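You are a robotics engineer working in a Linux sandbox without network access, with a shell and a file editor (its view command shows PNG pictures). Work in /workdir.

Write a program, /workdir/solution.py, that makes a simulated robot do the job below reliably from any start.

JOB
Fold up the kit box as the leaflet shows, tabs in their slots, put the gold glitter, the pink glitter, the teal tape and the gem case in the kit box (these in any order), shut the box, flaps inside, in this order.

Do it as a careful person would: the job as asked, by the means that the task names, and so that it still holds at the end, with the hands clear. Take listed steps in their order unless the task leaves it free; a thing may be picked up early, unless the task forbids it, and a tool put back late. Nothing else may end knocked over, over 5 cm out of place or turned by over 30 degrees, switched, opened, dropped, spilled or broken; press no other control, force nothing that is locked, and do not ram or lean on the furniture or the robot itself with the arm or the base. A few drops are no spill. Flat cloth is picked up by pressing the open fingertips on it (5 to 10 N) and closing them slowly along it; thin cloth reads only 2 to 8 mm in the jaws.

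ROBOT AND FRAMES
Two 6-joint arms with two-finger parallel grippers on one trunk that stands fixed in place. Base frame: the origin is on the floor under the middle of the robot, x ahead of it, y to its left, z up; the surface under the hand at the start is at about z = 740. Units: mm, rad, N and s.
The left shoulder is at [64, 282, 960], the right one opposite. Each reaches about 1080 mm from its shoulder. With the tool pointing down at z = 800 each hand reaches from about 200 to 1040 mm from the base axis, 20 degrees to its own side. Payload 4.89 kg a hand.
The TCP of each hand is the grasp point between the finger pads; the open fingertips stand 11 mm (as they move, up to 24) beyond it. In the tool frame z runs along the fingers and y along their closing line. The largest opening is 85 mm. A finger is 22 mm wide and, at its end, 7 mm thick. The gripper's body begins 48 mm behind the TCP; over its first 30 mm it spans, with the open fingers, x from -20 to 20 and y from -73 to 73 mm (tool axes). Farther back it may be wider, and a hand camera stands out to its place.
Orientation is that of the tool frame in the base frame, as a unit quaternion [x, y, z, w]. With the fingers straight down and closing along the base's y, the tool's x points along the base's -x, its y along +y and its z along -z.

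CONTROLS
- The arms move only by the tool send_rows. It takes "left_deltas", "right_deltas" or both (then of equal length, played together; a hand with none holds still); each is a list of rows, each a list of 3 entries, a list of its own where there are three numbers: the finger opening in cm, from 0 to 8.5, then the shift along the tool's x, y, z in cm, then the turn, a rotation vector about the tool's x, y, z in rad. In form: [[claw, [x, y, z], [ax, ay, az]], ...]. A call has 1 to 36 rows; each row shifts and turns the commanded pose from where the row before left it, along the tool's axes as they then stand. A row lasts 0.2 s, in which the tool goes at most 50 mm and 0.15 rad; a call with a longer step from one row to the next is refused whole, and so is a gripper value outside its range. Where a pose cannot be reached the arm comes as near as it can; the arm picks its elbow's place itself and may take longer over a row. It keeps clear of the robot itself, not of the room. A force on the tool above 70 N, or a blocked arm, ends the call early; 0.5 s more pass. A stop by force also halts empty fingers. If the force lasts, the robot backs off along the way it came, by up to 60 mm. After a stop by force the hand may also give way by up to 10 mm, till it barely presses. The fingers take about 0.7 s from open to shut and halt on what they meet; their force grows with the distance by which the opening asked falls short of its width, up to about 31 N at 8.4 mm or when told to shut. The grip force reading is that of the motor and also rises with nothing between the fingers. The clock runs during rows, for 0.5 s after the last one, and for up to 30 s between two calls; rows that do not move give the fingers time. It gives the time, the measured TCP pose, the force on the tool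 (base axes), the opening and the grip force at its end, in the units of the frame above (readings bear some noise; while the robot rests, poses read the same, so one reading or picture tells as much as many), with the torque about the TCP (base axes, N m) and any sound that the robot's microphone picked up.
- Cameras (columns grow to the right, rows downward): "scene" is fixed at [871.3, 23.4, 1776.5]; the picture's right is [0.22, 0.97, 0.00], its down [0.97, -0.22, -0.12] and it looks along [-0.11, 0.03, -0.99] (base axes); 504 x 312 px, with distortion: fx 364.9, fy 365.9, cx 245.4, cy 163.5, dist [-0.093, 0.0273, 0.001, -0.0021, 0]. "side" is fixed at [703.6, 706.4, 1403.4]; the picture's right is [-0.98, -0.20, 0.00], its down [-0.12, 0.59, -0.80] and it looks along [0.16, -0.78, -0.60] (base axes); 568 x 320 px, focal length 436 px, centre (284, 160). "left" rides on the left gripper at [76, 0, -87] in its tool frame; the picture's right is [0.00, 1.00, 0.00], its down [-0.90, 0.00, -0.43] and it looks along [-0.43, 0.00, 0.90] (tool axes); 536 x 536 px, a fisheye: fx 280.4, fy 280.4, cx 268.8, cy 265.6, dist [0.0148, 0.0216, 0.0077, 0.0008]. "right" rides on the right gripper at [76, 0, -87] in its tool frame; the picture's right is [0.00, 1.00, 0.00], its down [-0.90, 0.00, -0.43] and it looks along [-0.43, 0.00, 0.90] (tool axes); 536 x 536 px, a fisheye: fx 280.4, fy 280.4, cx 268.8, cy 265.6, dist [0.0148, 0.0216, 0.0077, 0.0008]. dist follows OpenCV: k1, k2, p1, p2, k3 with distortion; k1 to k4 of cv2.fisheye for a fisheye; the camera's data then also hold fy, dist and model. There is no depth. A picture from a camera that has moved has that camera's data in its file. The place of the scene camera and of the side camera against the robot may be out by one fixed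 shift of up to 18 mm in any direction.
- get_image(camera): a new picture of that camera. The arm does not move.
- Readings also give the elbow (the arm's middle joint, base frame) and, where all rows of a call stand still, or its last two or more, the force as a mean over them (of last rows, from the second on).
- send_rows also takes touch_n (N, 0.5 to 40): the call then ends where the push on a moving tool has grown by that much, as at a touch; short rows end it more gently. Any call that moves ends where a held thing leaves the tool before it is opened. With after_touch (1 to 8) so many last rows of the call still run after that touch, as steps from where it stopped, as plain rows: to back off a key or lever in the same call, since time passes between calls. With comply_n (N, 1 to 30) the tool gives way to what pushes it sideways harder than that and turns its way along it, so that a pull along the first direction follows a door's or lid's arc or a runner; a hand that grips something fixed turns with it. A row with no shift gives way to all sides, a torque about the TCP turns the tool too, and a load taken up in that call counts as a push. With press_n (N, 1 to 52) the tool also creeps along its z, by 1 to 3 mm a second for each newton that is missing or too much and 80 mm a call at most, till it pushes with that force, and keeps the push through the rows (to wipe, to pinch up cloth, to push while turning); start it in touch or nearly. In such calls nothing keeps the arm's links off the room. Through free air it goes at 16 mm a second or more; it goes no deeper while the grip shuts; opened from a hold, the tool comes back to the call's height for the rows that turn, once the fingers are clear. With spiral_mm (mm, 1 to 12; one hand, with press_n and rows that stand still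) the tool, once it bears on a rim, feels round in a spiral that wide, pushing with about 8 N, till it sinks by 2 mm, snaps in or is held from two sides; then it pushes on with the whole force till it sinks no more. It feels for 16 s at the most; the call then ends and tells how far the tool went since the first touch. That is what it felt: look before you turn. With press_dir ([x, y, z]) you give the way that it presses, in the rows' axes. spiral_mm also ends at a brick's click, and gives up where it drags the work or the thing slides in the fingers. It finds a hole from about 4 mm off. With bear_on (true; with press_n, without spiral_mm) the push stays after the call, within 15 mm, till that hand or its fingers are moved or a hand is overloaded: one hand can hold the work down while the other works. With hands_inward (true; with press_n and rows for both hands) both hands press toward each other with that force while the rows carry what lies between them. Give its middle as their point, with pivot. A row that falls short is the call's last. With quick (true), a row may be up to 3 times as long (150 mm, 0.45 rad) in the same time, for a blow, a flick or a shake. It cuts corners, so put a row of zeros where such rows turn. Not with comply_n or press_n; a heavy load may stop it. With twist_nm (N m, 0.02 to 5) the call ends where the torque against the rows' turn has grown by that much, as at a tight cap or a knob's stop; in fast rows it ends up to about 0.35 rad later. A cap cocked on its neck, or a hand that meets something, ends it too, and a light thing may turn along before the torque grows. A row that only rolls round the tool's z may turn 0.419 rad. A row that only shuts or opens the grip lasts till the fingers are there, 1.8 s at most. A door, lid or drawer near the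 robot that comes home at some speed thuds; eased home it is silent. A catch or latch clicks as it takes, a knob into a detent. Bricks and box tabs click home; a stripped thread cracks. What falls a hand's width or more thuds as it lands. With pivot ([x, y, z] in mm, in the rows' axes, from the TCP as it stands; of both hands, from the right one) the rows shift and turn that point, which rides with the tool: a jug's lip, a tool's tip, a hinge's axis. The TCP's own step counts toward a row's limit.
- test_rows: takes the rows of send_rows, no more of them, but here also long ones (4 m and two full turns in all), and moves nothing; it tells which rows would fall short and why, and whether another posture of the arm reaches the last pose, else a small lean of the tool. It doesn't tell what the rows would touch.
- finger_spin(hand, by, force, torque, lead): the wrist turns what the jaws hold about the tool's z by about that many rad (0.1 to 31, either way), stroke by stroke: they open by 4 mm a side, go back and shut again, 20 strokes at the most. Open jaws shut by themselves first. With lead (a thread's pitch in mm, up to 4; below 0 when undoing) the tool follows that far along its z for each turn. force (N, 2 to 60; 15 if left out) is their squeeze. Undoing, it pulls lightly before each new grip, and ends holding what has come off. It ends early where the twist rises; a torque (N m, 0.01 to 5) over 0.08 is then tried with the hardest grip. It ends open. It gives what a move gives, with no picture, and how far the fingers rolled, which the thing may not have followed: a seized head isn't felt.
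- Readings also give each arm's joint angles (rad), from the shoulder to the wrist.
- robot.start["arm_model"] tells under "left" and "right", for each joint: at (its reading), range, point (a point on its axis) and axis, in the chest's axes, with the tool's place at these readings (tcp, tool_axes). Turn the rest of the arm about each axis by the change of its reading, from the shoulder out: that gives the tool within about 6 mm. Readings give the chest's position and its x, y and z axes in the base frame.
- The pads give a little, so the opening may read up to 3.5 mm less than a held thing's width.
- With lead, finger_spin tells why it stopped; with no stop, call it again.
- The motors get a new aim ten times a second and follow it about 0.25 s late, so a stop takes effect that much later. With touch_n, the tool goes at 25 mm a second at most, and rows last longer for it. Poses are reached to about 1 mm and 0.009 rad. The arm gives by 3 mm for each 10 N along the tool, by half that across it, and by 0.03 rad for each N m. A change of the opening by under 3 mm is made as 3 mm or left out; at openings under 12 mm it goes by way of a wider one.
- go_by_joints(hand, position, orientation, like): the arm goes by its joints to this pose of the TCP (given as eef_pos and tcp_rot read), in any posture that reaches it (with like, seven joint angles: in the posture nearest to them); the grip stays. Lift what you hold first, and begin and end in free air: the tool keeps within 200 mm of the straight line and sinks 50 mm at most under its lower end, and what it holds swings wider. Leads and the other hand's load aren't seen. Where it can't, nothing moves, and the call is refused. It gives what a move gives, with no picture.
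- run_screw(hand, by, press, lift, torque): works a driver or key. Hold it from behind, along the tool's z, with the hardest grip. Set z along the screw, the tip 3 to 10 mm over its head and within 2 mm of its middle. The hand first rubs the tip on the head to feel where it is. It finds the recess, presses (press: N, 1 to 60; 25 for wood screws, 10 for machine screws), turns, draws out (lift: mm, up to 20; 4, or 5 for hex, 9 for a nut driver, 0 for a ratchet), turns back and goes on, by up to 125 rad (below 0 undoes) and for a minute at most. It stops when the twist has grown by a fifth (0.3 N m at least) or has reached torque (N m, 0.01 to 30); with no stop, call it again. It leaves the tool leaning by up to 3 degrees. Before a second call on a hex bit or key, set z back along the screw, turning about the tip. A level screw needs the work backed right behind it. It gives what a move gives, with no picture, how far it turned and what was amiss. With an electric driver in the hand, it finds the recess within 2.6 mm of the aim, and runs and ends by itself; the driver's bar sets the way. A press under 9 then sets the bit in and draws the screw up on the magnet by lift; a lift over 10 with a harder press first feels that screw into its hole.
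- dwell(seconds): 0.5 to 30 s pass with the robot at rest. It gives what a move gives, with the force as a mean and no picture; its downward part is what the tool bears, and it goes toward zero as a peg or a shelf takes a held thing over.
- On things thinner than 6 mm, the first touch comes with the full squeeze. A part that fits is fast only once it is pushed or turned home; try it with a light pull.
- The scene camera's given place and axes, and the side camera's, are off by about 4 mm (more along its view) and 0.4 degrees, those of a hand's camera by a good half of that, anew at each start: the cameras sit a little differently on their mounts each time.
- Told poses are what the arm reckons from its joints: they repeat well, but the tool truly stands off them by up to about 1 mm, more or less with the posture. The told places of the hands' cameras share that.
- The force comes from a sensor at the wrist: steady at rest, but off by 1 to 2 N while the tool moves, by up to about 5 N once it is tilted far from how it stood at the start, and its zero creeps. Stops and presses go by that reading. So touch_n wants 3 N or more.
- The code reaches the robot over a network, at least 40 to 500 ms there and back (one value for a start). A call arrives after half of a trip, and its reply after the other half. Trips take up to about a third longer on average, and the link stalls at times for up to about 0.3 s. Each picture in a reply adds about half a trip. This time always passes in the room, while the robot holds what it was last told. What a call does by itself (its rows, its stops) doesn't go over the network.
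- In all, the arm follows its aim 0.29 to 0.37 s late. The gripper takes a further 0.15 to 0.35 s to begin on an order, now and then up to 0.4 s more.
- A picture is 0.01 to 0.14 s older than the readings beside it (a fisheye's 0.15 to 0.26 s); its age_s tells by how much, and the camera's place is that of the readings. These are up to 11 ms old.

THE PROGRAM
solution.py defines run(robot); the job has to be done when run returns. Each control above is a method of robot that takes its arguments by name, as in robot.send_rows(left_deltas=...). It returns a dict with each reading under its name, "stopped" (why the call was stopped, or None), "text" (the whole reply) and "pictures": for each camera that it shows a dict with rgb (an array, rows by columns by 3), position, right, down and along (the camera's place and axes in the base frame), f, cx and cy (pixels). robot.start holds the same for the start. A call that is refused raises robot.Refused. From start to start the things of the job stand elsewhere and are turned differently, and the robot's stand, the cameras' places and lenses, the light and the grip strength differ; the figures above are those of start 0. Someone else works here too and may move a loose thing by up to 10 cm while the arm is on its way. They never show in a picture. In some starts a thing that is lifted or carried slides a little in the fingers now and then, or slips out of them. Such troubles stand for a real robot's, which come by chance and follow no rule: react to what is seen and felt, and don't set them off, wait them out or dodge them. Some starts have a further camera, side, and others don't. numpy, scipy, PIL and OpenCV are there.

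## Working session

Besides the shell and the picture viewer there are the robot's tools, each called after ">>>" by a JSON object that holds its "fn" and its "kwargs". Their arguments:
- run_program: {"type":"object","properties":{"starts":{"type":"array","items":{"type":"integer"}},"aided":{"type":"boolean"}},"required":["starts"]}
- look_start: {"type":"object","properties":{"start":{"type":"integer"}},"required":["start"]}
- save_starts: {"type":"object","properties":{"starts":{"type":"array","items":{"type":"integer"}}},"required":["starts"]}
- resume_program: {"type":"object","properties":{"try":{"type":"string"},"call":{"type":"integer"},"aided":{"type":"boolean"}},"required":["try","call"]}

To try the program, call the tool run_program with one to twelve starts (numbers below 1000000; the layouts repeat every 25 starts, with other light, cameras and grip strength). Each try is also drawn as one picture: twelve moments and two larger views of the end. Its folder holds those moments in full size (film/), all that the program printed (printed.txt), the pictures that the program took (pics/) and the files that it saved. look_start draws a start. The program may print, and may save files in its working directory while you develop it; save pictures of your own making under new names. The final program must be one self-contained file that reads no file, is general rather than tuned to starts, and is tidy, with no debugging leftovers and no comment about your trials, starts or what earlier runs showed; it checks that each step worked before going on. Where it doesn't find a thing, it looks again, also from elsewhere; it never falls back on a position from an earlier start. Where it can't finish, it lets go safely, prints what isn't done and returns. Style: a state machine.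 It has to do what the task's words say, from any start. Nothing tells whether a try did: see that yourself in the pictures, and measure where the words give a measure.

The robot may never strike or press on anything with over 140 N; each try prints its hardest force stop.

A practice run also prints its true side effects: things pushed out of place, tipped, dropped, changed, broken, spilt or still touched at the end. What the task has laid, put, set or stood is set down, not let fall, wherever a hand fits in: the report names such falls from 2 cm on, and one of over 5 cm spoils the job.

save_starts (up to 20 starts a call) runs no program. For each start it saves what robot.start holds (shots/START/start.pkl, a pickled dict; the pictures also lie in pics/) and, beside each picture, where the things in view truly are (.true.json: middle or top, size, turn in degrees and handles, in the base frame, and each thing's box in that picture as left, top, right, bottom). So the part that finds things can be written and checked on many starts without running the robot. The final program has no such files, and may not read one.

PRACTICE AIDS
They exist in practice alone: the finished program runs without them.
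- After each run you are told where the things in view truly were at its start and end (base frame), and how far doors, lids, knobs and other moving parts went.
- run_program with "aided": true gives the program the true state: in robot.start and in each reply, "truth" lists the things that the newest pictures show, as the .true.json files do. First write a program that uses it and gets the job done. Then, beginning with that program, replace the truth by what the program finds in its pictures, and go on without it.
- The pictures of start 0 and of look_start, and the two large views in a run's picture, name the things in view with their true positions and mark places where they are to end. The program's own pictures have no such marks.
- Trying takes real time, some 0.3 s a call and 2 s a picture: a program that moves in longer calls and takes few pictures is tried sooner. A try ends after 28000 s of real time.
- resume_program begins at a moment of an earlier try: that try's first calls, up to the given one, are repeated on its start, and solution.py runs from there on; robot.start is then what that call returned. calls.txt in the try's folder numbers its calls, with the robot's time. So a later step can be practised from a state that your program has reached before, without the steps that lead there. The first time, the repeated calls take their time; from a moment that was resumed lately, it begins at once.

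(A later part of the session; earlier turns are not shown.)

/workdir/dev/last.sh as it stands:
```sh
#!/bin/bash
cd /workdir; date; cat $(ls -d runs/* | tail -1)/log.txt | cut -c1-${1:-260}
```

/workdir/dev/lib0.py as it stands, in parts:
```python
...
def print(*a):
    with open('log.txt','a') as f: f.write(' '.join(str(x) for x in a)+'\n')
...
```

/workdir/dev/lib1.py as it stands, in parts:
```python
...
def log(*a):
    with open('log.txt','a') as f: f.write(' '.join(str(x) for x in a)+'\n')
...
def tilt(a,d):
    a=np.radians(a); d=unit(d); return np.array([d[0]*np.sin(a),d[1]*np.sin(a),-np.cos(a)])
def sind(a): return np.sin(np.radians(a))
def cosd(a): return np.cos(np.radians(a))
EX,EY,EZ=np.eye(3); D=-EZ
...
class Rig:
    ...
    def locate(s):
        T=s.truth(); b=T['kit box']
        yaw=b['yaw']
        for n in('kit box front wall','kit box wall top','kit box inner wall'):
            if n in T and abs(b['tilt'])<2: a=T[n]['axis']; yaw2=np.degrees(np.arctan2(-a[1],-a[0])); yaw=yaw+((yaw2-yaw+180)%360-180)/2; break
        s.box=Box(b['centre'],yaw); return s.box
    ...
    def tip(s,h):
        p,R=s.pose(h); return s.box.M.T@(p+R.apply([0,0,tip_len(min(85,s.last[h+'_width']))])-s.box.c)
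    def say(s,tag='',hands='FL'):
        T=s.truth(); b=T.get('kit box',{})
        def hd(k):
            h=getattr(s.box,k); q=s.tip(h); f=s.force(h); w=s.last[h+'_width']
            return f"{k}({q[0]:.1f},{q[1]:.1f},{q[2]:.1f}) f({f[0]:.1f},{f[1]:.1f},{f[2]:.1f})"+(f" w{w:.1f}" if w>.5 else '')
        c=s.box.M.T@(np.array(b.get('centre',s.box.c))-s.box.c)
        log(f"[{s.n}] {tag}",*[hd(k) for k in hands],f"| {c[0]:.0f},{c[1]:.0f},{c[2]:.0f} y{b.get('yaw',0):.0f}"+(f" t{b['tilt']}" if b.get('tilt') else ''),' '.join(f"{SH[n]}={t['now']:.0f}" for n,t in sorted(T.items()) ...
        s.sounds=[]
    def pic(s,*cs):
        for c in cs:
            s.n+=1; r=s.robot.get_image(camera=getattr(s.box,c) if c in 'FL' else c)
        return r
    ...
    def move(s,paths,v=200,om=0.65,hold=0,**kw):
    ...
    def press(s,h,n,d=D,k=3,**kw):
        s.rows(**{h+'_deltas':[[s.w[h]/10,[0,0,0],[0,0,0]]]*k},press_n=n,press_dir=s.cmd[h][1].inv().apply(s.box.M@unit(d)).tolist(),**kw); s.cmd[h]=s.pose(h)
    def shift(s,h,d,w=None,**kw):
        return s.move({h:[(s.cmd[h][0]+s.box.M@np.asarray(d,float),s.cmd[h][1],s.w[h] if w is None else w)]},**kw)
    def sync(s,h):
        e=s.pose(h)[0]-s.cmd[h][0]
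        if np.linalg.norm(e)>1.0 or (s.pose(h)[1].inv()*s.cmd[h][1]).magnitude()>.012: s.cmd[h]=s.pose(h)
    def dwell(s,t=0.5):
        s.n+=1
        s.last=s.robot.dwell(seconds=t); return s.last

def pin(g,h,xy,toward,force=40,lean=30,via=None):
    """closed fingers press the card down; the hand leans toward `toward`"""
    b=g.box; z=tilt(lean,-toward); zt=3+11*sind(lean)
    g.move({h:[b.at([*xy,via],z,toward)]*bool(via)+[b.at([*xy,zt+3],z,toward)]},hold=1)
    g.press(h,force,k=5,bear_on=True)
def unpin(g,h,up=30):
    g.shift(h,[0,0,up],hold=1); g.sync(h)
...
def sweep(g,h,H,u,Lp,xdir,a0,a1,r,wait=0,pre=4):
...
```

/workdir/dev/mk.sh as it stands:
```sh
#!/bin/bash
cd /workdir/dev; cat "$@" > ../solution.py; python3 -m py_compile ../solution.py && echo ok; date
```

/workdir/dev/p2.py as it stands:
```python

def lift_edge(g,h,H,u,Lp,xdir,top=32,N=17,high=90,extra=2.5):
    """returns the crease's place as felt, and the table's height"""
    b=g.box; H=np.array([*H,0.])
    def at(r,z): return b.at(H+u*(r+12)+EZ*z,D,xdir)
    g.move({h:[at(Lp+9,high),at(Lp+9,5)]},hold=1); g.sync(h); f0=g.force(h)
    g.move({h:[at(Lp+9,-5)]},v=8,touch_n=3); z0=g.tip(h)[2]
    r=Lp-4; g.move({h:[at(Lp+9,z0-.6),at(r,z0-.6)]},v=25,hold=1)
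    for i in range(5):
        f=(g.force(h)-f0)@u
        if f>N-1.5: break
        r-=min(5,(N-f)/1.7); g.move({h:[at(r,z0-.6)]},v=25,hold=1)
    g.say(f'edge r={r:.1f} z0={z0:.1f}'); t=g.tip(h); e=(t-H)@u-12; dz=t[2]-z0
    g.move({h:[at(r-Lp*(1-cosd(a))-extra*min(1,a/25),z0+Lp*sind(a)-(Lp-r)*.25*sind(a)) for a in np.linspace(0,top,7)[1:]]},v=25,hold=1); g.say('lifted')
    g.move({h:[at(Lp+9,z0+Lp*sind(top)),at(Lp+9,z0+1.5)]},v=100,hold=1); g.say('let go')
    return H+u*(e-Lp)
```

```bash
/workdir/dev/last.sh
```

```text
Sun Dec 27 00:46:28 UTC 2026
[5] edge r=41.0 z0=-0.2 F(0.6,-179.4,0.1) f(0.4,-15.3,1.3) L(-0.1,47.8,7.5) f(-1.1,4.2,24.2) | 1,3,1 y-4 LS=81 RBE=-5 RFE=85 RS=81  
[6] lifted F(0.7,-156.9,41.6) f(-3.3,-11.4,11.0) L(0.0,49.4,7.4) f(-0.9,7.2,25.1) | 1,5,1 y-4 IW=47 LFE=87 LS=81 RBE=-5 RFE=85 RS=81 WT=10  
[7] let go F(-0.0,-192.0,1.9) f(0.6,0.0,0.2) L(0.1,49.0,7.5) f(-1.2,6.4,25.6) | 1,4,1 y-4 IW=19 LFE=87 LS=81 RBE=-5 RS=81  
[   0.  -116.9    0. ]
[8] up F(-0.1,-147.6,48.2) f(0.8,-3.2,0.2) L(0.1,48.8,7.5) f(-1.2,5.9,25.7) | 1,4,1 y-4 FW=13 IW=44 LFE=87 LS=81 RBE=-5 RFE=85 RS=81 WT=12  
[9] up F(0.3,-92.5,73.5) f(-1.1,-2.5,2.6) L(0.3,48.8,7.3) f(-0.7,5.7,25.3) | 1,4,1 y-4 FW=46 IW=65 LFE=87 LS=81 RBE=-5 RFE=85 RS=81 WT=14  
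[10] over F(0.4,-61.0,72.8) f(0.7,-1.5,2.6) L(0.4,48.7,7.3) f(-0.8,5.5,25.4) | 1,4,1 y-4 FW=69 IW=71 LFE=87 LS=81 RBE=-5 RFE=85 RS=81 WT=12  
[12] back F(0.8,-150.0,71.9) f(-0.0,0.2,-0.2) L(0.4,48.6,7.3) f(-0.6,5.0,25.2) | 1,4,1 y-4 FW=32 IW=36 LS=81 RBE=-5 RFE=85 RS=81  
[14] up F(-0.0,-89.5,76.5) f(1.3,-0.8,2.5) w44.9 L(0.5,48.3,7.5) f(-0.1,3.9,24.9) | 1,3,1 y-4 FW=54 IW=73 LFE=87 LS=81 RBE=-5 RFE=85 RS=81 WT=10  
[15] over 45 F(0.0,-70.4,74.0) f(1.8,-0.9,1.7) w44.9 L(0.5,48.3,7.5) f(-0.3,4.0,25.2) | 1,3,1 y-4 FW=69 IW=74 LFE=87 LS=81 RBE=-5 RFE=85 RS=81 WT=10  
[17] over 90 F(-0.1,-51.8,55.4) f(1.2,-0.4,2.8) w44.5 L(0.5,48.2,7.5) f(0.0,4.3,24.7) | 1,3,1 y-4 FW=86 IW=89 LFE=89 LS=81 RBE=-5 RFE=89 RS=81 WT=11  
[19] down F(0.1,-50.1,42.6) f(-0.9,0.7,3.4) w38.8 L(0.5,48.2,7.5) f(0.3,4.0,24.7) | 1,3,1 y-4 FW=89 IW=107 LFE=89 LS=82 RBE=-5 RFE=89 RS=82 WT=11  
[20] down F(0.4,-50.1,34.4) f(-1.4,2.1,10.6) w32.3 L(0.5,48.1,7.5) f(0.7,3.4,24.6) | 1,3,1 y-4 FW=90 IW=114 LFE=90 LS=84 RBE=-5 RFE=90 RS=84 WT=16  
[21] down F(0.7,-51.6,28.5) f(-1.2,3.2,17.7) w27.9 L(0.5,48.0,7.5) f(0.9,2.7,24.3) | 1,3,1 y-4 FW=90 IW=116 LFE=90 LS=85 RBE=-5 RFE=90 RS=85 WT=26  
!! stopped in row 4 (right hand): the held thing left the tool; the commanded pose is now the measured one
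[22] down F(0.6,-55.5,14.6) f(-0.9,1.0,-0.3) w19.7 L(0.5,47.9,7.5) f(0.2,3.1,25.3) | 1,3,1 y-4 FW=90 IW=120 LFE=90 LS=87 RBE=-5 RFE=90 RS=87 WT=44 STOP 
[24] pinch F(0.2,-59.3,14.0) f(1.4,4.9,0.5) w13.3 L(0.3,47.4,7.4) f(0.5,2.0,24.9) | 1,2,1 y-4 FW=90 IW=122 LFE=90 LS=88 RBE=-5 RFE=90 RS=88 WT=51  
[25] shut F(0.1,-61.5,13.6) f(2.5,-0.0,0.5) w9.2 L(0.3,47.2,7.4) f(0.5,1.8,24.9) | 1,2,1 y-4 FW=90 IW=121 LFE=90 LS=88 RBE=-5 RFE=90 RS=88 WT=58  
[27] off F(-0.2,-60.8,103.4) f(0.6,0.1,-0.3) w29.9 L(0.2,46.9,7.4) f(0.1,1.2,25.3) | 1,2,1 y-4 FW=52 IW=71 LFE=88 LS=83 RBE=-5 RFE=85 RS=85 WT=28  
```

```bash
cd /workdir/dev; cat > e5.py <<'EOF'
def run(robot):
    g=Rig(robot); b=g.box; F,L=b.F,b.L; g.holder=L
    g.w[F]=0; g.say('start')
    g.shift(F,[0,0,0],w=14,hold=3); g.shift(F,[0,0,8],hold=1); g.say('open')
    g.shift(F,[0,0,0],w=0,hold=3); g.say('shut')
    for i in range(4):
        g.shift(F,[0,0,-5],hold=1,v=20); g.say('stroke')
    g.pic('F','side')
    g.shift(F,[0,0,0],w=14,hold=3); g.sync(F); g.say('open')
    y=g.tip(F)[1]
    g.move({F:[b.at([-45,y,12],D,-EX,14)]},v=50,hold=1); g.shift(F,[0,0,0],w=12,hold=3); g.say('aside')
    unpin(g,L,75)
    z=tilt(30,-EY)
    g.move({L:[b.at([55,45,85],z,EY),b.at([55,y-7,80],z,EY),b.at([55,y-7,66],z,EY)]},hold=1); g.sync(L); g.say('over')
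    for n in(8,16,25,35):
        g.press(L,n,k=4,bear_on=True); g.say(f'press {n}')
    g.pic('side','L')
    g.shift(F,[0,0,0],w=0,hold=3); g.say('shut')
    unpin(g,L,50);g.say('L off')
    g.shift(F,[0,0,0],w=30,hold=3); g.say('off')
EOF
./mk.sh lib1.py p2.py e5.py
```

```text
ok
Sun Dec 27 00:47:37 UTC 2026
```

>>> {"fn": "resume_program", "kwargs": {"try": "017_start0", "call": 66, "aided": true}}

```text
start 0: the program ran to its end; ended at 190 s after 23 calls; force stops 0; side effects: kb box front is still touched; kb box inner is still touched; picture: runs/018_start0/film.png
truly, at the start (base frame, mm): kit box middle [772.0, -138.0, 741.0], turned -3.0 degrees; gold glitter middle [981.0, 127.0, 758.0], turned -88.0 degrees; kit box inside top [772.0, -136.0, 743.0], turned -3.0 degrees; pink glitter middle [986.0, -23.0, 758.0], turned -88.0 degrees; teal tape middle [983.0, 52.0, 757.0], turned -88.0 degrees; gem case middle [988.0, -103.0, 757.0], turned -88.0 degrees; kit box left front ear middle [656.0, -225.0, 741.0], turned to -0.0 degrees (shut 90.0, open 0.0); kit box inner wall middle [764.0, -286.0, 741.0], turned to -0.0 degrees (shut 90.0, open 0.0); kit box wall top middle [766.0, -258.0, 741.0], turned to -0.0 degrees (shut 90.0, open 0.0); kit box front wall middle [767.0, -230.0, 741.0], turned to -0.0 degrees (shut 90.0, open 0.0); kit box left side middle [660.0, -132.0, 741.0], turned to -0.0 degrees (shut 90.0, open 0.0); kit box right front ear middle [879.0, -236.0, 741.0], turned to -0.0 degrees (shut 90.0, open 0.0); kit box left back ear middle [665.0, -41.0, 741.0], turned to 0.0 degrees (shut 90.0, open 0.0); kit box back wall middle [777.0, -46.0, 741.0], turned to -0.0 degrees (shut 90.0, open 0.0); kit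 box lid flap middle [785.0, 122.0, 741.0], turned to 0.0 degrees (shut 90.0, open 0.0); kit box right side middle [883.0, -144.0, 741.0], turned to -0.0 degrees (shut 90.0, open 0.0)
truly, at the end (base frame, mm): kit box middle [778.0, -149.0, 742.0], turned -4.0 degrees; gold glitter middle [981.0, 127.0, 758.0], turned -88.0 degrees; kit box inside top [778.0, -147.0, 743.0], turned -4.0 degrees; pink glitter middle [986.0, -23.0, 758.0], turned -88.0 degrees; teal tape middle [983.0, 52.0, 757.0], turned -88.0 degrees; gem case middle [988.0, -103.0, 757.0], turned -88.0 degrees; kit box left front ear middle [715.0, -208.0, 768.0], turned to 89.4 degrees (shut 90.0, open 0.0); kit box inner wall middle [774.0, -200.0, 774.0], turned to 101.2 degrees (shut 90.0, open 0.0); kit box front wall middle [773.0, -216.0, 767.0], turned to 88.1 degrees (shut 90.0, open 0.0); kit box wall top middle [773.0, -214.0, 794.0], turned to 53.2 degrees (shut 90.0, open 0.0); kit box left side middle [690.0, -143.0, 767.0], turned to 88.0 degrees (shut 90.0, open 0.0); kit box right front ear middle [831.0, -216.0, 768.0], turned to 89.4 degrees (shut 90.0, open 0.0); kit box right side middle [865.0, -155.0, 767.0], turned to 88.0 degrees (shut 90.0, open 0.0); kit box left back ear middle [696.0, -52.0, 766.0], turned to -0.4 degrees (shut 90.0, open 0.0); kit box back wall middle [784.0, -57.0, 741.0], turned to 0.1 degrees (shut 90.0, open 0.0); kit box right back ear middle [873.0, -64.0, 766.0], turned to -5.0 degrees (shut 90.0, open 0.0)
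truly, parts that move: kit box left front ear turns from 90 (shut) to 0 (open) degrees: -0 at the start, -0 to 90 on the way, 89.4 at the end; kit box inner wall turns from 90 (shut) to 0 (open) degrees: -0 at the start, -0 to 121.6 on the way, 101.2 at the end; kit box wall top turns from 90 (shut) to 0 (open) degrees: -0 at the start, -0.3 to 70.5 on the way, 53.2 at the end; kit box front wall turns from 90 (shut) to 0 (open) degrees: -0 at the start, -0.2 to 90.6 on the way, 88.1 at the end; kit box left side turns from 90 (shut) to 0 (open) degrees: -0 at the start, -0 to 88.3 on the way, 88 at the end; kit box right front ear turns from 90 (shut) to 0 (open) degrees: -0 at the start, -0 to 90 on the way, 89.4 at the end; kit box left back ear turns from 90 (shut) to 0 (open) degrees: 0 at the start, -0.4 to 0 on the way, -0.4 at the end; kit box back wall turns from 90 (shut) to 0 (open) degrees: -0 at the start, -0.6 to 0.4 on the way, 0.1 at the end
```

```bash
/workdir/dev/last.sh; tail -32 /workdir/runs/017_start0/calls.txt | tr '\n' ';'
```

```text
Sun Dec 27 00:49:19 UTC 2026
[0] start F(-0.8,-63.4,13.5) f(2.5,-0.0,0.5) w9.2 L(-0.3,45.0,7.5) f(0.5,1.8,24.9) | 0,0,1 y-4 FW=90 IW=121 LFE=90 LS=88 RBE=-5 RFE=90 RS=88 WT=58  
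[2] open F(-1.9,-62.3,19.8) f(0.6,3.4,-1.4) w15.0 L(-0.4,44.8,7.5) f(0.3,1.0,25.1) | 0,0,1 y-4 FW=90 IW=120 LFE=90 LS=88 RBE=-5 RFE=90 RS=88 WT=51  
[3] shut F(-1.9,-63.6,20.2) f(-1.5,0.3,0.4) w9.2 L(-0.2,44.7,7.5) f(0.2,0.8,24.8) | 0,0,1 y-4 FW=91 IW=121 LFE=90 LS=88 RBE=-5 RFE=90 RS=88 WT=58  
[4] stroke F(-1.8,-63.7,20.1) f(-4.8,-0.1,5.5) w9.2 L(-0.2,44.7,7.5) f(1.1,0.7,24.4) | 0,0,1 y-4 FW=90 IW=121 LFE=90 LS=88 RBE=-5 RFE=90 RS=88 WT=58  
[5] stroke F(-1.8,-63.7,20.1) f(-8.6,-1.4,16.7) w9.2 L(-0.3,44.7,7.5) f(2.1,0.8,23.7) | 0,0,1 y-4 FW=90 IW=120 LFE=90 LS=88 RBE=-5 RFE=90 RS=88 WT=59  
[6] stroke F(-1.6,-63.6,20.0) f(-11.2,-2.1,27.4) w9.2 L(-0.2,44.7,7.5) f(0.4,-0.3,25.1) | 0,0,1 y-4 FW=90 IW=120 LFE=90 LS=88 RBE=-5 RFE=90 RS=88 WT=60  
[7] stroke F(-0.9,-63.9,18.9) f(-12.5,-2.9,34.4) w9.2 L(-0.2,44.7,7.5) f(1.0,-0.2,24.6) | 0,0,1 y-4 FW=90 IW=119 LFE=90 LS=88 RBE=-5 RFE=90 RS=88 WT=60  
[10] open F(-1.0,-63.1,19.4) f(1.4,2.5,1.4) w14.3 L(-0.0,44.6,7.5) f(-0.7,-0.0,26.5) | 0,0,1 y-3 FW=90 IW=117 LFE=90 LS=88 RBE=-5 RFE=90 RS=88 WT=56  
[12] aside F(-40.5,-61.9,2.2) f(10.2,3.1,15.3) w13.9 L(-0.4,44.1,7.5) f(1.2,-1.3,24.5) | 0,0,1 y-4 FW=90 IW=121 LFE=90 LS=88 RBE=-5 RFE=90 RS=88 WT=53  
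[14] over F(-41.4,-62.3,2.5) f(5.8,2.8,16.7) w13.9 L(53.6,-68.9,65.5) f(1.6,0.6,2.5) | -1,-1,1 y-4 FW=90 IW=120 LFE=90 LS=88 RBE=-5 RFE=90 RS=88 WT=53  
[15] press 8 F(-41.5,-62.3,2.5) f(5.2,0.6,17.0) w13.9 L(53.3,-68.4,59.6) f(-0.0,1.6,3.0) | -1,-1,1 y-4 FW=90 IW=120 LFE=90 LS=88 RBE=-5 RFE=90 RS=88 WT=53  
[16] press 16 F(-41.6,-62.4,2.5) f(5.5,0.9,16.5) w13.9 L(53.4,-68.7,59.3) f(-1.0,2.4,15.7) | -1,-1,1 y-4 FW=90 IW=119 LFE=90 LS=88 RBE=-5 RFE=90 RS=88 WT=55  
[17] press 25 F(-41.6,-62.5,2.5) f(6.6,0.5,16.2) w13.9 L(53.6,-68.0,57.6) f(-5.1,4.7,23.0) | -1,-1,2 y-4 FW=90 IW=104 LFE=90 LS=88 RBE=-5 RFE=90 RS=88 WT=70  
[18] press 35 F(-41.6,-62.6,2.5) f(8.1,0.4,15.5) w13.9 L(53.6,-68.4,57.5) f(-8.8,6.4,33.6) | -1,-1,2 y-4 FW=90 IW=104 LFE=90 LS=88 RBE=-5 RFE=90 RS=88 WT=70  
[21] shut F(-41.5,-63.5,2.5) f(5.9,-2.8,15.6) w11.9 L(53.7,-68.4,57.5) f(-8.9,6.6,34.0) | -1,-1,2 y-4 FW=90 IW=107 LFE=90 LS=88 RBE=-5 RFE=90 RS=88 WT=70  
[22] L off F(-41.6,-64.5,2.3) f(2.2,-4.5,17.4) w9.2 L(52.8,-68.9,86.0) f(0.5,-0.9,0.2) | -1,-1,1 y-4 FW=90 IW=112 LFE=90 LS=88 RBE=-5 RFE=90 RS=88 WT=68  
[23] off F(-42.6,-64.7,3.1) f(0.6,-0.3,0.6) w30.9 L(53.0,-68.8,85.6) f(0.3,-1.2,0.5) | -1,-11,2 y-4 FW=88 IW=101 LFE=89 LS=88 RBE=-5 RFE=89 RS=88 WT=53  
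39 111.5 s send_rows;40 111.5 s get_image;41 111.6 s get_image;42 115.5 s send_rows;43 117.5 s send_rows;44 119.2 s send_rows;45 120.3 s send_rows;46 121.4 s send_rows;47 124.7 s send_rows;48 126.4 s send_rows;49 129.1 s send_rows;50 131.5 s send_rows;51 133.2 s send_rows;52 133.3 s get_image;53 135.2 s send_rows;54 138.7 s send_rows;55 141.0 s send_rows;56 142.5 s send_rows;57 142.6 s get_image;58 144.3 s send_rows;59 144.3 s get_image;60 146.0 s send_rows;61 147.7 s send_rows;62 149.2 s send_rows;63 152.1 s send_rows;64 152.2 s get_image;65 154.4 s send_rows;66 156.2 s send_rows;67 158.1 s send_rows;68 159.6 s send_rows;69 159.7 s get_image;70 159.8 s get_image;
```

```bash
cd /workdir/dev; cat > e5.py <<'EOF'
def run(robot):
    g=Rig(robot); b=g.box; F,L=b.F,b.L; g.holder=L
    g.w[F]=0; g.say('start')
    y=g.tip(F)[1]
    g.shift(F,[0,0,0],w=14,hold=3); g.shift(F,[-45,0,0],v=50,hold=1); g.shift(F,[0,0,0],w=0,hold=3); g.say('aside')
    unpin(g,L,75)
    z=tilt(30,-EY)
    g.move({L:[b.at([55,45,85],z,EY),b.at([55,y-5,80],z,EY),b.at([55,y-5,63],z,EY)]},hold=1); g.sync(L); g.say('over')
    for n in(8,16,22,28,35,45):
        g.press(L,n,k=4,bear_on=True); g.say(f'press {n}')
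    g.pic('side','L')
    g.shift(F,[0,0,0],w=14,hold=3); g.say('open')
    unpin(g,L,50);g.say('L off')
    g.shift(F,[0,0,0],w=30,hold=3); g.say('off')
EOF
./mk.sh lib1.py p2.py e5.py
```

```text
ok
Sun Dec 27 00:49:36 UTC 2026
```

>>> {"fn": "resume_program", "kwargs": {"try": "017_start0", "call": 66, "aided": true}}

```text
start 0: the program ran to its end; ended at 182 s after 16 calls; force stops 0; side effects: none; picture: runs/019_start0/film.png
truly, at the start (base frame, mm): kit box middle [772.0, -138.0, 741.0], turned -3.0 degrees; gold glitter middle [981.0, 127.0, 758.0], turned -88.0 degrees; kit box inside top [772.0, -136.0, 743.0], turned -3.0 degrees; pink glitter middle [986.0, -23.0, 758.0], turned -88.0 degrees; teal tape middle [983.0, 52.0, 757.0], turned -88.0 degrees; gem case middle [988.0, -103.0, 757.0], turned -88.0 degrees; kit box left front ear middle [656.0, -225.0, 741.0], turned to -0.0 degrees (shut 90.0, open 0.0); kit box inner wall middle [764.0, -286.0, 741.0], turned to -0.0 degrees (shut 90.0, open 0.0); kit box wall top middle [766.0, -258.0, 741.0], turned to -0.0 degrees (shut 90.0, open 0.0); kit box front wall middle [767.0, -230.0, 741.0], turned to -0.0 degrees (shut 90.0, open 0.0); kit box left side middle [660.0, -132.0, 741.0], turned to -0.0 degrees (shut 90.0, open 0.0); kit box right front ear middle [879.0, -236.0, 741.0], turned to -0.0 degrees (shut 90.0, open 0.0); kit box left back ear middle [665.0, -41.0, 741.0], turned to 0.0 degrees (shut 90.0, open 0.0); kit box back wall middle [777.0, -46.0, 741.0], turned to -0.0 degrees (shut 90.0, open 0.0); kit box lid flap middle [785.0, 122.0, 741.0], turned to 0.0 degrees (shut 90.0, open 0.0); kit box right side middle [883.0, -144.0, 741.0],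 turned to -0.0 degrees (shut 90.0, open 0.0)
truly, at the end (base frame, mm): kit box middle [780.0, -141.0, 742.0], turned -5.0 degrees; gold glitter middle [981.0, 127.0, 758.0], turned -88.0 degrees; kit box inside top [780.0, -139.0, 743.0], turned -5.0 degrees; pink glitter middle [986.0, -23.0, 758.0], turned -88.0 degrees; teal tape middle [983.0, 52.0, 757.0], turned -88.0 degrees; gem case middle [988.0, -103.0, 757.0], turned -88.0 degrees; kit box left front ear middle [717.0, -199.0, 767.0], turned to 89.6 degrees (shut 90.0, open 0.0); kit box inner wall middle [774.0, -200.0, 767.0], turned to 86.0 degrees (shut 90.0, open 0.0); kit box front wall middle [774.0, -207.0, 767.0], turned to 89.4 degrees (shut 90.0, open 0.0); kit box wall top middle [774.0, -204.0, 791.0], turned to 93.1 degrees (shut 90.0, open 0.0); kit box right front ear middle [831.0, -209.0, 767.0], turned to 89.6 degrees (shut 90.0, open 0.0); kit box left side middle [694.0, -133.0, 767.0], turned to 89.8 degrees (shut 90.0, open 0.0); kit box right side middle [866.0, -149.0, 767.0], turned to 89.8 degrees (shut 90.0, open 0.0); kit box left back ear middle [702.0, -42.0, 767.0], turned to -0.4 degrees (shut 90.0, open 0.0); kit box right back ear middle [877.0, -58.0, 767.0], turned to -5.0 degrees (shut 90.0, open 0.0); kit box back wall middle [788.0, -49.0, 742.0], turned to -0.4 degrees (shut 90.0, open 0.0)
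truly, parts that move: kit box left front ear turns from 90 (shut) to 0 (open) degrees: -0 at the start, -0 to 90 on the way, 89.6 at the end; kit box inner wall turns from 90 (shut) to 0 (open) degrees: -0 at the start, -0 to 122.4 on the way, 86 at the end; kit box wall top turns from 90 (shut) to 0 (open) degrees: -0 at the start, -0 to 95 on the way, 93.1 at the end; kit box front wall turns from 90 (shut) to 0 (open) degrees: -0 at the start, -0 to 90.6 on the way, 89.4 at the end; kit box left side turns from 90 (shut) to 0 (open) degrees: -0 at the start, -0 to 89.8 on the way, 89.8 at the end; kit box right front ear turns from 90 (shut) to 0 (open) degrees: -0 at the start, -0 to 89.9 on the way, 89.6 at the end; kit box left back ear turns from 90 (shut) to 0 (open) degrees: 0 at the start, -0.4 to 0 on the way, -0.4 at the end; kit box back wall turns from 90 (shut) to 0 (open) degrees: -0 at the start, -1.5 to 0.3 on the way, -0.4 at the end
```

```bash
/workdir/dev/last.sh
```

```text
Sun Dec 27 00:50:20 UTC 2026
[0] start F(-0.8,-63.4,13.5) f(2.5,-0.0,0.5) w9.2 L(-0.3,45.0,7.5) f(0.5,1.8,24.9) | 0,0,1 y-4 FW=90 IW=121 LFE=90 LS=88 RBE=-5 RS=88 WT=58  
[3] aside F(-46.0,-64.0,12.7) f(-0.4,-1.8,0.0) w9.2 L(-0.7,43.9,7.5) f(0.7,-1.2,24.7) | -1,-1,1 y-4 FW=91 IW=121 LFE=90 LS=88 RBE=-5 RS=88 WT=58  
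[5] over F(-45.6,-63.2,12.9) f(0.5,0.2,0.2) w9.2 L(54.0,-67.8,63.3) f(0.8,-1.2,1.1) | -1,1,2 y-4 FW=90 IW=120 LFE=90 LS=88 RBE=-5 RS=88 WT=59  
[6] press 8 F(-45.5,-63.3,12.8) f(0.2,-0.1,0.2) w9.2 L(54.3,-67.7,59.5) f(-2.0,-1.6,8.1) | -1,1,2 y-4 FW=90 IW=120 LFE=90 LS=88 RBE=-5 RS=88 WT=59  
[7] press 16 F(-45.4,-63.3,12.8) f(4.4,-0.3,0.0) w9.2 L(54.6,-67.6,59.1) f(-3.6,-0.5,15.7) | -1,1,2 y-4 t1 FW=90 IW=120 LFE=90 LS=88 RBE=-5 RS=88 WT=60  
[8] press 22 F(-45.3,-63.4,12.8) f(2.4,-0.6,-0.3) w9.2 L(55.0,-67.7,58.8) f(-5.8,0.7,21.8) | -1,-0,2 y-4 t1 FW=90 IW=120 LFE=90 LS=88 RBE=-5 RS=88 WT=60  
[9] press 28 F(-45.3,-63.4,12.7) f(4.3,-1.3,0.2) w9.2 L(55.2,-67.6,58.5) f(-6.3,2.3,27.4) | 0,0,2 y-4 t1 FW=90 IW=119 LFE=90 LS=88 RBE=-5 RS=88 WT=60  
[10] press 35 F(-45.1,-63.4,12.7) f(3.9,-1.5,0.2) w9.2 L(55.6,-67.5,58.2) f(-7.4,2.3,35.3) | 0,0,2 y-4 t1 FW=90 IW=118 LFE=90 LS=88 RBE=-5 RS=88 WT=61  
[11] press 45 F(-45.0,-63.5,12.7) f(7.1,-1.6,0.0) w9.2 L(56.0,-67.5,57.8) f(-8.1,4.1,44.7) | 0,0,3 y-4 t1 FW=90 IW=118 LFE=90 LS=88 RBE=-5 RS=88 WT=62  
[14] open F(-44.3,-64.2,12.5) f(1.7,-2.9,-0.3) w15.0 L(57.5,-67.6,53.0) f(-5.2,4.3,41.7) | 1,0,6 y-5 t4 FW=90 IW=86 LFE=90 LS=90 RBE=-5 RFE=90 RS=90 WT=95  ['heard: click, click']
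[15] L off F(-43.9,-63.4,11.9) f(0.4,-0.1,-0.1) w13.9 L(53.3,-68.2,74.7) f(0.4,-1.8,0.8) | 0,-3,2 y-5 FW=89 IW=86 LFE=90 LS=90 RBE=-5 RFE=90 RS=90 WT=93  
[16] off F(-45.0,-63.4,13.2) f(0.7,0.1,0.1) w29.9 L(53.4,-68.2,74.8) f(0.7,-1.9,0.6) | 0,-3,2 y-5 FW=89 IW=86 LFE=90 LS=90 RBE=-5 RFE=90 RS=90 WT=93  
```

```bash
cd /workdir/dev; cat >> p2.py <<'EOF'
def fold_panel(g,h,H,u,Lp,xdir,a1,wait,top=32,flat=0):
    H=lift_edge(g,h,H,u,Lp,xdir,top)[:2]
    at=sweep(g,h,H,u,Lp,xdir,top/3,a1,Lp-12,0)
    if flat: g.press(h,flat,k=4,bear_on=True); g.say('flat')
    g.dwell(wait)
    g.move({h:[at(a) for a in np.linspace(a1,70,6)[1:]]},v=100)
    g.shift(h,u*15+EZ*65,hold=1); g.sync(h); g.say('released')
def fold_ear(g,h,sx,sy,a1=150,wait=8,r=42,z=18,lean=0):
    b=g.box; H=np.array([sx*86.5,sy*63.2,z]); Z=tilt(lean,-sy*EY)
    def at(a,gap=0):
        d=np.array([-sx*sind(a),sy*cosd(a),0]); n=np.array([sx*cosd(a),sy*sind(a),0])
        corner=np.array([11*np.sign(n[0])*min(1,abs(n[0])*3),8*np.sign(n[1])*min(1,abs(n[1])*3),0])
        return H+d*r+n*(1.5+gap)+corner
    p=at(0,22)
    g.move({h:[b.at([p[0],p[1],85],Z),b.at(p,Z)]},hold=1); g.sync(h)
    g.move({h:[b.at(at(a),Z) for a in np.linspace(0,a1,16)]},v=50,hold=1); g.say(f'ear {a1}')
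    if wait: g.dwell(wait)
    g.move({h:[b.at(at(a),Z) for a in np.linspace(a1,65,6)[1:]]},v=100)
    g.shift(h,[0,0,67],hold=1); g.say('released')
EOF
cat > e6.py <<'EOF'
def run(robot):
    g=Rig(robot); b=g.box; F,L=b.F,b.L
    g.move({L:[b.at([50,100,100],tilt(15,-EY))]})
    g.move({F:[b.at([0,-63,25],D,-EX,30)]},v=60,hold=1); g.shift(F,[0,0,0],w=0,hold=3); g.say('pinch'); b=g.locate()
    for sx in(1,-1): fold_ear(g,L,sx,1,a1=155,lean=15)
    g.shift(F,[0,0,0],w=30,hold=3); g.shift(F,[0,0,70])
    for sx in(-1,1):
        b=g.locate()
        pin(g,L,(-sx*18,213),EY,via=85 if sx<0 else 70); g.say('pin'); b=g.locate()
        fold_panel(g,F,(sx*82,193),sx*EX,43.5,-EX,168,12,flat=6 if sx>0 else 0)
        unpin(g,L,85); g.say('unpin')
    g.move({L:[b.at([0,300,100],D,EY)]})
    pin(g,F,(0,150),-EY,via=90,lean=20); g.say('pin'); b=g.locate()
    fold_panel(g,L,(0,239.6),EY,42.4,EY,170,25,flat=8)
    unpin(g,F,95); g.say('unpin')
    g.pic('side','L')
EOF
./mk.sh lib1.py p2.py e6.py
```

```text
ok
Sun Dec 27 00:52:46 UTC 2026
```

>>> {"fn": "resume_program", "kwargs": {"try": "019_start0", "call": 82, "aided": true}}

```text
start 0: the program ran to its end; ended at 376 s after 66 calls; force stops 2, the hardest at 70 N; side effects: none; picture: runs/020_start0/film.png
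truly, at the start (base frame, mm): kit box middle [772.0, -138.0, 741.0], turned -3.0 degrees; gold glitter middle [981.0, 127.0, 758.0], turned -88.0 degrees; kit box inside top [772.0, -136.0, 743.0], turned -3.0 degrees; pink glitter middle [986.0, -23.0, 758.0], turned -88.0 degrees; teal tape middle [983.0, 52.0, 757.0], turned -88.0 degrees; gem case middle [988.0, -103.0, 757.0], turned -88.0 degrees; kit box left front ear middle [656.0, -225.0, 741.0], turned to -0.0 degrees (shut 90.0, open 0.0); kit box inner wall middle [764.0, -286.0, 741.0], turned to -0.0 degrees (shut 90.0, open 0.0); kit box wall top middle [766.0, -258.0, 741.0], turned to -0.0 degrees (shut 90.0, open 0.0); kit box front wall middle [767.0, -230.0, 741.0], turned to -0.0 degrees (shut 90.0, open 0.0); kit box left side middle [660.0, -132.0, 741.0], turned to -0.0 degrees (shut 90.0, open 0.0); kit box right front ear middle [879.0, -236.0, 741.0], turned to -0.0 degrees (shut 90.0, open 0.0); kit box left back ear middle [665.0, -41.0, 741.0], turned to 0.0 degrees (shut 90.0, open 0.0); kit box back wall middle [777.0, -46.0, 741.0], turned to -0.0 degrees (shut 90.0, open 0.0); kit box lid flap middle [785.0, 122.0, 741.0], turned to 0.0 degrees (shut 90.0, open 0.0); kit box right side middle [883.0, -144.0, 741.0], turned to -0.0 degrees (shut 90.0, open 0.0)
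truly, at the end (base frame, mm): kit box middle [789.0, -140.0, 742.0], turned -5.0 degrees; gold glitter middle [981.0, 127.0, 758.0], turned -88.0 degrees; kit box inside top [790.0, -139.0, 743.0], turned -5.0 degrees; pink glitter middle [986.0, -23.0, 758.0], turned -88.0 degrees; teal tape middle [983.0, 52.0, 757.0], turned -88.0 degrees; gem case middle [988.0, -103.0, 757.0], turned -88.0 degrees; kit box lid flap middle [810.0, 93.0, 762.0], turned to 103.7 degrees (shut 90.0, open 0.0); kit box lid middle [805.0, 37.0, 741.0], turned to 0.1 degrees (shut 90.0, open 0.0); kit box back wall middle [798.0, -49.0, 742.0], turned to -0.1 degrees (shut 90.0, open 0.0); kit box left lid wing middle [727.0, 47.0, 760.0], turned to 101.0 degrees (shut 90.0, open 0.0); kit box left back ear middle [737.0, -72.0, 767.0], turned to 90.6 degrees (shut 90.0, open 0.0); kit box right back ear middle [885.0, -57.0, 767.0], turned to -2.8 degrees (shut 90.0, open 0.0); kit box right lid wing middle [906.0, 31.0, 742.0], turned to 0.4 degrees (shut 90.0, open 0.0); kit box left side middle [703.0, -133.0, 767.0], turned to 89.5 degrees (shut 90.0, open 0.0); kit box right side middle [875.0, -148.0, 767.0], turned to 91.3 degrees (shut 90.0, open 0.0); goods board middle [984.0, 12.0, 744.0], turned -88.0 degrees
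truly, parts that move: kit box left front ear turns from 90 (shut) to 0 (open) degrees: -0 at the start, -0 to 90 on the way, 89.6 at the end; kit box inner wall turns from 90 (shut) to 0 (open) degrees: -0 at the start, -0 to 122.4 on the way, 88.9 at the end; kit box wall top turns from 90 (shut) to 0 (open) degrees: -0 at the start, -0 to 95 on the way, 90.3 at the end; kit box front wall turns from 90 (shut) to 0 (open) degrees: -0 at the start, -0 to 90.6 on the way, 89.4 at the end; kit box left side turns from 90 (shut) to 0 (open) degrees: -0 at the start, -0 to 89.8 on the way, 89.5 at the end; kit box right front ear turns from 90 (shut) to 0 (open) degrees: -0 at the start, -0 to -0 on the way, -0 at the end; kit box left back ear turns from 90 (shut) to 0 (open) degrees: 0 at the start, -0.4 to 152.9 on the way, 90.6 at the end; kit box back wall turns from 90 (shut) to 0 (open) degrees: -0 at the start, -1.5 to 0.3 on the way, -0.1 at the end
```

```bash
/workdir/dev/last.sh | sed -E 's/ (FW|IW|LFE|RFE|LS|RS|WT)=[0-9]+//g'
```

```text
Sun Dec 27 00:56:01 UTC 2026
[3] pinch F(-1.4,-63.1,25.8) f(0.3,0.6,0.1) w9.5 L(50.2,99.7,100.3) f(0.7,-1.8,-0.3) | -0,1,2 y-5 RBE=-5  
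[5] ear 155 F(-1.4,-64.0,25.7) f(0.7,0.5,0.0) w9.5 L(55.9,33.7,18.0) f(0.4,-1.0,0.7) | -1,-0,2 y-5 RBE=-3  
[8] released F(-1.3,-64.1,25.7) f(0.2,0.2,-0.1) w9.5 L(59.2,90.9,85.2) f(0.5,-1.9,0.2) | 0,0,2 y-5 RBE=-3  
[10] ear 155 F(-1.5,-64.0,25.6) f(-0.1,0.3,0.2) w9.5 L(-56.8,35.2,18.2) f(1.4,-1.3,-0.2) | -1,-0,2 y-5 LBE=152 RBE=-3  
[13] released F(-1.3,-64.0,25.7) f(0.4,0.1,0.4) w9.5 L(-60.3,91.0,85.0) f(0.3,-1.4,-0.4) | 0,0,2 y-5 LBE=91  
[17] pin F(-2.8,-64.4,97.6) f(0.2,0.7,0.2) w30.3 L(18.1,213.9,7.4) f(-12.0,-0.8,39.3) | 0,0,2 y-5  
[22] edge r=31.7 z0=-0.0 F(-131.5,193.2,0.1) f(-15.5,-1.4,6.6) L(20.8,214.1,7.4) f(-2.7,-1.9,38.5) | 2,0,2 y-5 LBE=91 RBE=-3  
[23] lifted F(-123.0,193.2,21.9) f(-19.2,-3.4,7.0) L(23.2,214.1,7.4) f(3.8,-1.7,38.3) | 6,1,2 y-5 LBE=91 LW=32 RBE=-3  
[24] let go F(-146.4,193.8,1.2) f(0.5,0.3,0.2) L(23.3,214.1,7.4) f(2.9,-1.5,39.4) | 6,1,2 y-5 LBE=91 LW=10 RBE=-3  
[25] swept 168 F(-56.1,193.5,9.9) f(-0.3,1.4,2.6) L(23.3,214.1,7.4) f(3.2,-1.6,39.3) | 6,1,2 y-5 LBE=91 LW=167 RBE=-3  
[28] released F(-117.9,193.4,95.6) f(0.7,0.7,-0.1) L(23.2,214.1,7.4) f(2.4,-1.5,39.7) | 6,1,2 y-5 LBE=91 LW=100 RBE=-3  
[29] unpin F(-117.1,193.5,95.2) f(0.5,0.3,-0.3) L(18.2,213.0,71.5) f(0.0,-1.4,0.4) | 6,1,2 y-5 LBE=91 LW=100 RBE=-3  
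[31] pin F(-123.8,192.9,95.5) f(0.4,0.9,0.2) L(-17.3,212.4,7.4) f(-10.4,-0.7,39.0) | 0,0,2 y-5 LBE=91 LW=100 RBE=-3  
[41] edge r=14.5 z0=74.1 F(29.2,187.0,102.5) f(0.8,-0.0,0.3) L(-16.8,212.4,7.4) f(-9.2,-1.1,40.5) | 0,0,2 y-5 LBE=91 LW=100 RBE=-3  
[42] lifted F(20.1,186.9,122.3) f(0.8,0.3,-0.6) L(-16.7,212.4,7.4) f(-8.6,-1.1,40.4) | 0,0,2 y-5 LBE=91 LW=100 RBE=-3  
[43] let go F(50.7,186.1,124.9) f(0.4,0.0,0.2) L(-16.7,212.4,7.4) f(-9.0,-1.5,40.5) | 0,0,2 y-5 LBE=91 LW=100 RBE=-3  
[44] swept 168 F(-139.9,187.5,53.2) f(0.5,0.3,0.3) L(-16.4,212.4,7.4) f(-7.0,-1.5,39.7) | 0,0,2 y-5 LBE=91 LW=100 RBE=-3  
[45] flat F(-140.2,187.9,43.5) f(0.7,0.2,0.4) L(-16.4,212.4,7.4) f(-7.0,-1.5,40.0) | 0,0,2 y-5 LBE=91 LW=100 RBE=-3  
!! stopped in row 8 (right hand): the force on the tool passed its limit at 70 N (the readings are from after the stop); the commanded pose is now the measured one
[48] released F(-35.8,193.3,69.0) f(-10.7,0.8,-7.3) L(-12.3,213.9,10.7) f(11.4,-1.9,8.0) | 1,0,2 y-5 LBE=91 LW=101 RBE=-3  ['stops so far: 1, the hardest at 70 N', 'stops so far: 1, the hardest at 70 N']
!! stopped in row 4 (right hand): the force on the tool passed its limit at 70 N (the readings are from after the stop) (hand on the other arm); the commanded pose is now the measured one
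[49] unpin F(-33.3,196.7,79.8) f(0.6,0.1,0.0) L(-14.4,215.8,64.4) f(1.1,-0.9,0.4) | 1,0,2 y-5 LBE=91 LW=101 RBE=-3 STOP ['stops so far: 2, the hardest at 70 N']
[52] pin F(3.0,155.1,6.2) f(-6.3,-3.7,24.1) L(-0.5,299.5,101.7) f(0.3,-0.6,0.3) | 1,0,2 y-5 LBE=91 LW=101 RBE=-3  ['stops so far: 2, the hardest at 70 N', 'stops so far: 2, the hardest at 70 N', 'stops so far: 2, the hardest at 70 N']
[56] edge r=33.4 z0=-0.2 F(2.6,155.1,6.1) f(-10.3,-5.3,39.0) L(0.1,292.9,-0.2) f(0.9,15.9,3.2) | 1,0,2 y-5 LBE=91 LW=101 RBE=-3  ['stops so far: 2, the hardest at 70 N', 'stops so far: 2, the hardest at 70 N', 'stops so far: 2, the hardest at 70 N'
[57] lifted F(3.2,154.0,6.0) f(-8.4,-7.1,38.4) L(0.7,284.5,24.4) f(0.4,17.8,8.1) | 2,-1,2 y-5 LBE=91 LW=101 FL=36 RBE=-3  ['stops so far: 2, the hardest at 70 N']
[58] let go F(3.3,154.0,6.1) f(-8.9,-6.9,38.5) L(-0.5,303.4,0.9) f(0.6,-0.6,0.5) | 2,-1,2 y-5 LBE=91 LW=101 FL=13 RBE=-3  ['stops so far: 2, the hardest at 70 N']
[59] swept 170 F(3.4,154.0,6.0) f(-9.0,-7.1,38.6) L(-0.4,220.1,9.2) f(-0.0,0.4,3.3) | 2,-1,2 y-5 LBE=91 LW=101 FL=168 RBE=-3  ['stops so far: 2, the hardest at 70 N']
[60] flat F(3.4,154.1,6.0) f(-8.2,-6.9,38.3) L(-0.1,219.6,6.6) f(-1.4,-0.8,6.8) | 2,-1,2 y-5 LBE=91 LW=101 FL=172 RBE=-3  ['stops so far: 2, the hardest at 70 N']
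[63] released F(4.3,154.6,6.1) f(-6.7,-5.9,38.3) L(-0.6,280.4,90.9) f(1.0,-1.3,-0.6) | 2,0,2 y-5 LBE=91 LW=101 FL=104 RBE=-3  ['stops so far: 2, the hardest at 70 N', 'stops so far: 2, the hardest at 70 N']
[64] unpin F(2.6,155.4,79.3) f(1.3,-0.4,-1.5) L(0.3,280.6,89.6) f(0.3,-0.9,0.3) | 2,0,2 y-5 LBE=91 LW=101 FL=104 RBE=-3  ['stops so far: 2, the hardest at 70 N']
```

```bash
cd /workdir; ls runs/020_start0/film; sed -n '83,135p' runs/020_start0/calls.txt | awk '{printf "%s:%s ", $1-82,$2}'; python3 -c "
from PIL import Image
im=Image.open('runs/020_start0/film.png'); print(im.size); im.crop((0,0,1280,600)).save('v/a.png')"
```

```text
00_154s.png
01_163s.png
02_182s.png
03_197s.png
04_209s.png
05_240s.png
06_254s.png
07_284s.png
08_301s.png
09_317s.png
10_371s.png
11_376s.png
1:186.4 2:188.1 3:190.2 4:191.3 5:197.0 6:205.6 7:207.2 8:208.5 9:210.8 10:215.5 11:224.1 12:225.8 13:227.0 14:228.9 15:230.0 16:233.9 17:235.6 18:239.5 19:241.5 20:243.1 21:244.4 22:245.5 23:247.6 24:249.3 25:254.5 26:267.0 27:268.7 28:270.0 29:271.5 30:273.0 31:274.6 32:276.5 33:278.4 34:280.2 35:282.1 36:284.2 37:285.3 38:286.4 39:287.5 40:288.6 41:289.6 42:291.7 43:293.0 44:300.7 45:302.2 46:314.7 47:316.7 48:318.0 49:319.4 50:321.0 51:326.0 52:327.7 53:330.2 (1280, 1000)
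```

View /workdir/v/a.png

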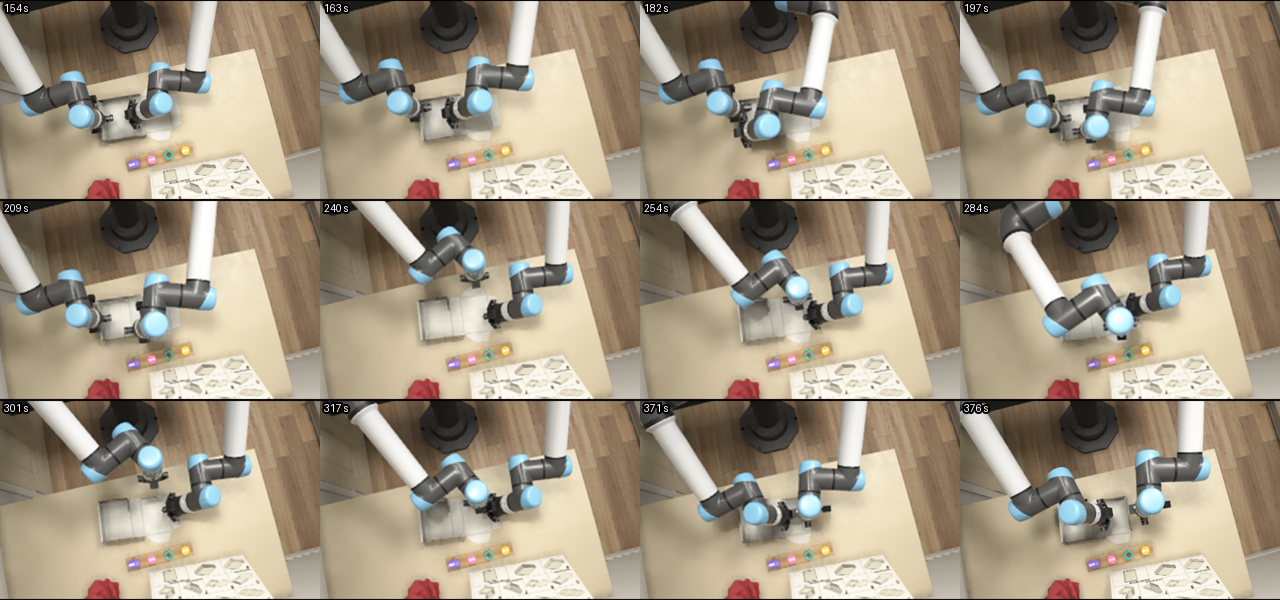

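```bash
cd /workdir/dev; cat > e6.py <<'EOF'
def run(robot):
    g=Rig(robot); b=g.box; F,L=b.F,b.L; h=L; sx=sy=1; r=42; g.w[F]=0
    H=np.array([sx*86.5,sy*63.2,18]); Z=tilt(15,-sy*EY)
    def at(a,gap=0):
        d=np.array([-sx*sind(a),sy*cosd(a),0]); n=np.array([sx*cosd(a),sy*sind(a),0])
        corner=np.array([11*np.sign(n[0])*min(1,abs(n[0])*3),8*np.sign(n[1])*min(1,abs(n[1])*3),0])
        return H+d*r+n*(1.5+gap)+corner
    p=at(0,22); g.say('start')
    r_=g.move({h:[b.at([p[0],p[1],85],Z),b.at(p,Z)]},hold=1); g.say('down'); log(r_['text'][-400:]); g.sync(h)
    g.pic('L')
    for a in(0,20,40,60):
        g.move({h:[b.at(at(a),Z)]},v=50,hold=1); g.say(f'ear {a}')
EOF
./mk.sh lib1.py p2.py e6.py
```

```text
ok
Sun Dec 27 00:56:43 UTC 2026
```

>>> {"fn": "resume_program", "kwargs": {"try": "020_start0", "call": 85, "aided": true}}

```text
start 0: the program ran to its end; ended at 198 s after 6 calls; force stops 0; side effects: kb box front is still touched; kb box inner is still touched; kb box right back ear is still touched; picture: runs/021_start0/film.png
truly, at the start (base frame, mm): kit box middle [772.0, -138.0, 741.0], turned -3.0 degrees; gold glitter middle [981.0, 127.0, 758.0], turned -88.0 degrees; kit box inside top [772.0, -136.0, 743.0], turned -3.0 degrees; pink glitter middle [986.0, -23.0, 758.0], turned -88.0 degrees; teal tape middle [983.0, 52.0, 757.0], turned -88.0 degrees; gem case middle [988.0, -103.0, 757.0], turned -88.0 degrees; kit box left front ear middle [656.0, -225.0, 741.0], turned to -0.0 degrees (shut 90.0, open 0.0); kit box inner wall middle [764.0, -286.0, 741.0], turned to -0.0 degrees (shut 90.0, open 0.0); kit box wall top middle [766.0, -258.0, 741.0], turned to -0.0 degrees (shut 90.0, open 0.0); kit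 box front wall middle [767.0, -230.0, 741.0], turned to -0.0 degrees (shut 90.0, open 0.0); kit box left side middle [660.0, -132.0, 741.0], turned to -0.0 degrees (shut 90.0, open 0.0); kit box right front ear middle [879.0, -236.0, 741.0], turned to -0.0 degrees (shut 90.0, open 0.0); kit box left back ear middle [665.0, -41.0, 741.0], turned to 0.0 degrees (shut 90.0, open 0.0); kit box back wall middle [777.0, -46.0, 741.0], turned to -0.0 degrees (shut 90.0, open 0.0); kit box lid flap middle [785.0, 122.0, 741.0], turned to 0.0 degrees (shut 90.0, open 0.0); kit box right side middle [883.0, -144.0, 741.0], turned to -0.0 degrees (shut 90.0, open 0.0)
truly, at the end (base frame, mm): kit box middle [776.0, -146.0, 743.0], turned -4.0 degrees; gold glitter middle [981.0, 127.0, 758.0], turned -88.0 degrees; kit box inside top [776.0, -144.0, 744.0], turned -4.0 degrees; pink glitter middle [986.0, -23.0, 758.0], turned -88.0 degrees; teal tape middle [983.0, 52.0, 757.0], turned -88.0 degrees; gem case middle [988.0, -103.0, 757.0], turned -88.0 degrees; kit box wall top middle [771.0, -208.0, 794.0], turned to 91.8 degrees (shut 90.0, open 0.0); kit box front wall middle [771.0, -212.0, 769.0], turned to 89.7 degrees (shut 90.0, open 0.0); kit box inner wall middle [771.0, -205.0, 769.0], turned to 88.8 degrees (shut 90.0, open 0.0); kit box right back ear middle [866.0, -60.0, 766.0], turned to 3.1 degrees (shut 90.0, open 0.0); kit box left front ear middle [714.0, -204.0, 769.0], turned to 89.6 degrees (shut 90.0, open 0.0); kit box right front ear middle [828.0, -212.0, 768.0], turned to 89.6 degrees (shut 90.0, open 0.0); kit box right lid wing middle [889.0, 28.0, 743.0], turned to 0.0 degrees (shut 90.0, open 0.0); kit box back wall middle [782.0, -54.0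, 742.0], turned to 2.2 degrees (shut 90.0, open 0.0); kit box left side middle [689.0, -139.0, 768.0], turned to 89.8 degrees (shut 90.0, open 0.0); kit box right side middle [861.0, -151.0, 768.0], turned to 91.6 degrees (shut 90.0, open 0.0)
truly, parts that move: kit box left front ear turns from 90 (shut) to 0 (open) degrees: -0 at the start, -0 to 89.6 on the way, 89.6 at the end; kit box inner wall turns from 90 (shut) to 0 (open) degrees: -0 at the start, -0 to 88.8 on the way, 88.8 at the end; kit box wall top turns from 90 (shut) to 0 (open) degrees: -0 at the start, -0 to 93.1 on the way, 91.8 at the end; kit box front wall turns from 90 (shut) to 0 (open) degrees: -0 at the start, -0 to 89.7 on the way, 89.7 at the end; kit box left side turns from 90 (shut) to 0 (open) degrees: -0 at the start, -0 to 89.8 on the way, 89.8 at the end; kit box right front ear turns from 90 (shut) to 0 (open) degrees: -0 at the start, -0 to 89.6 on the way, 89.6 at the end; kit box left back ear turns from 90 (shut) to 0 (open) degrees: 0 at the start, -0.4 to 0 on the way, -0.4 at the end; kit box back wall turns from 90 (shut) to 0 (open) degrees: -0 at the start, -0.4 to 2.3 on the way, 2.2 at the end
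```

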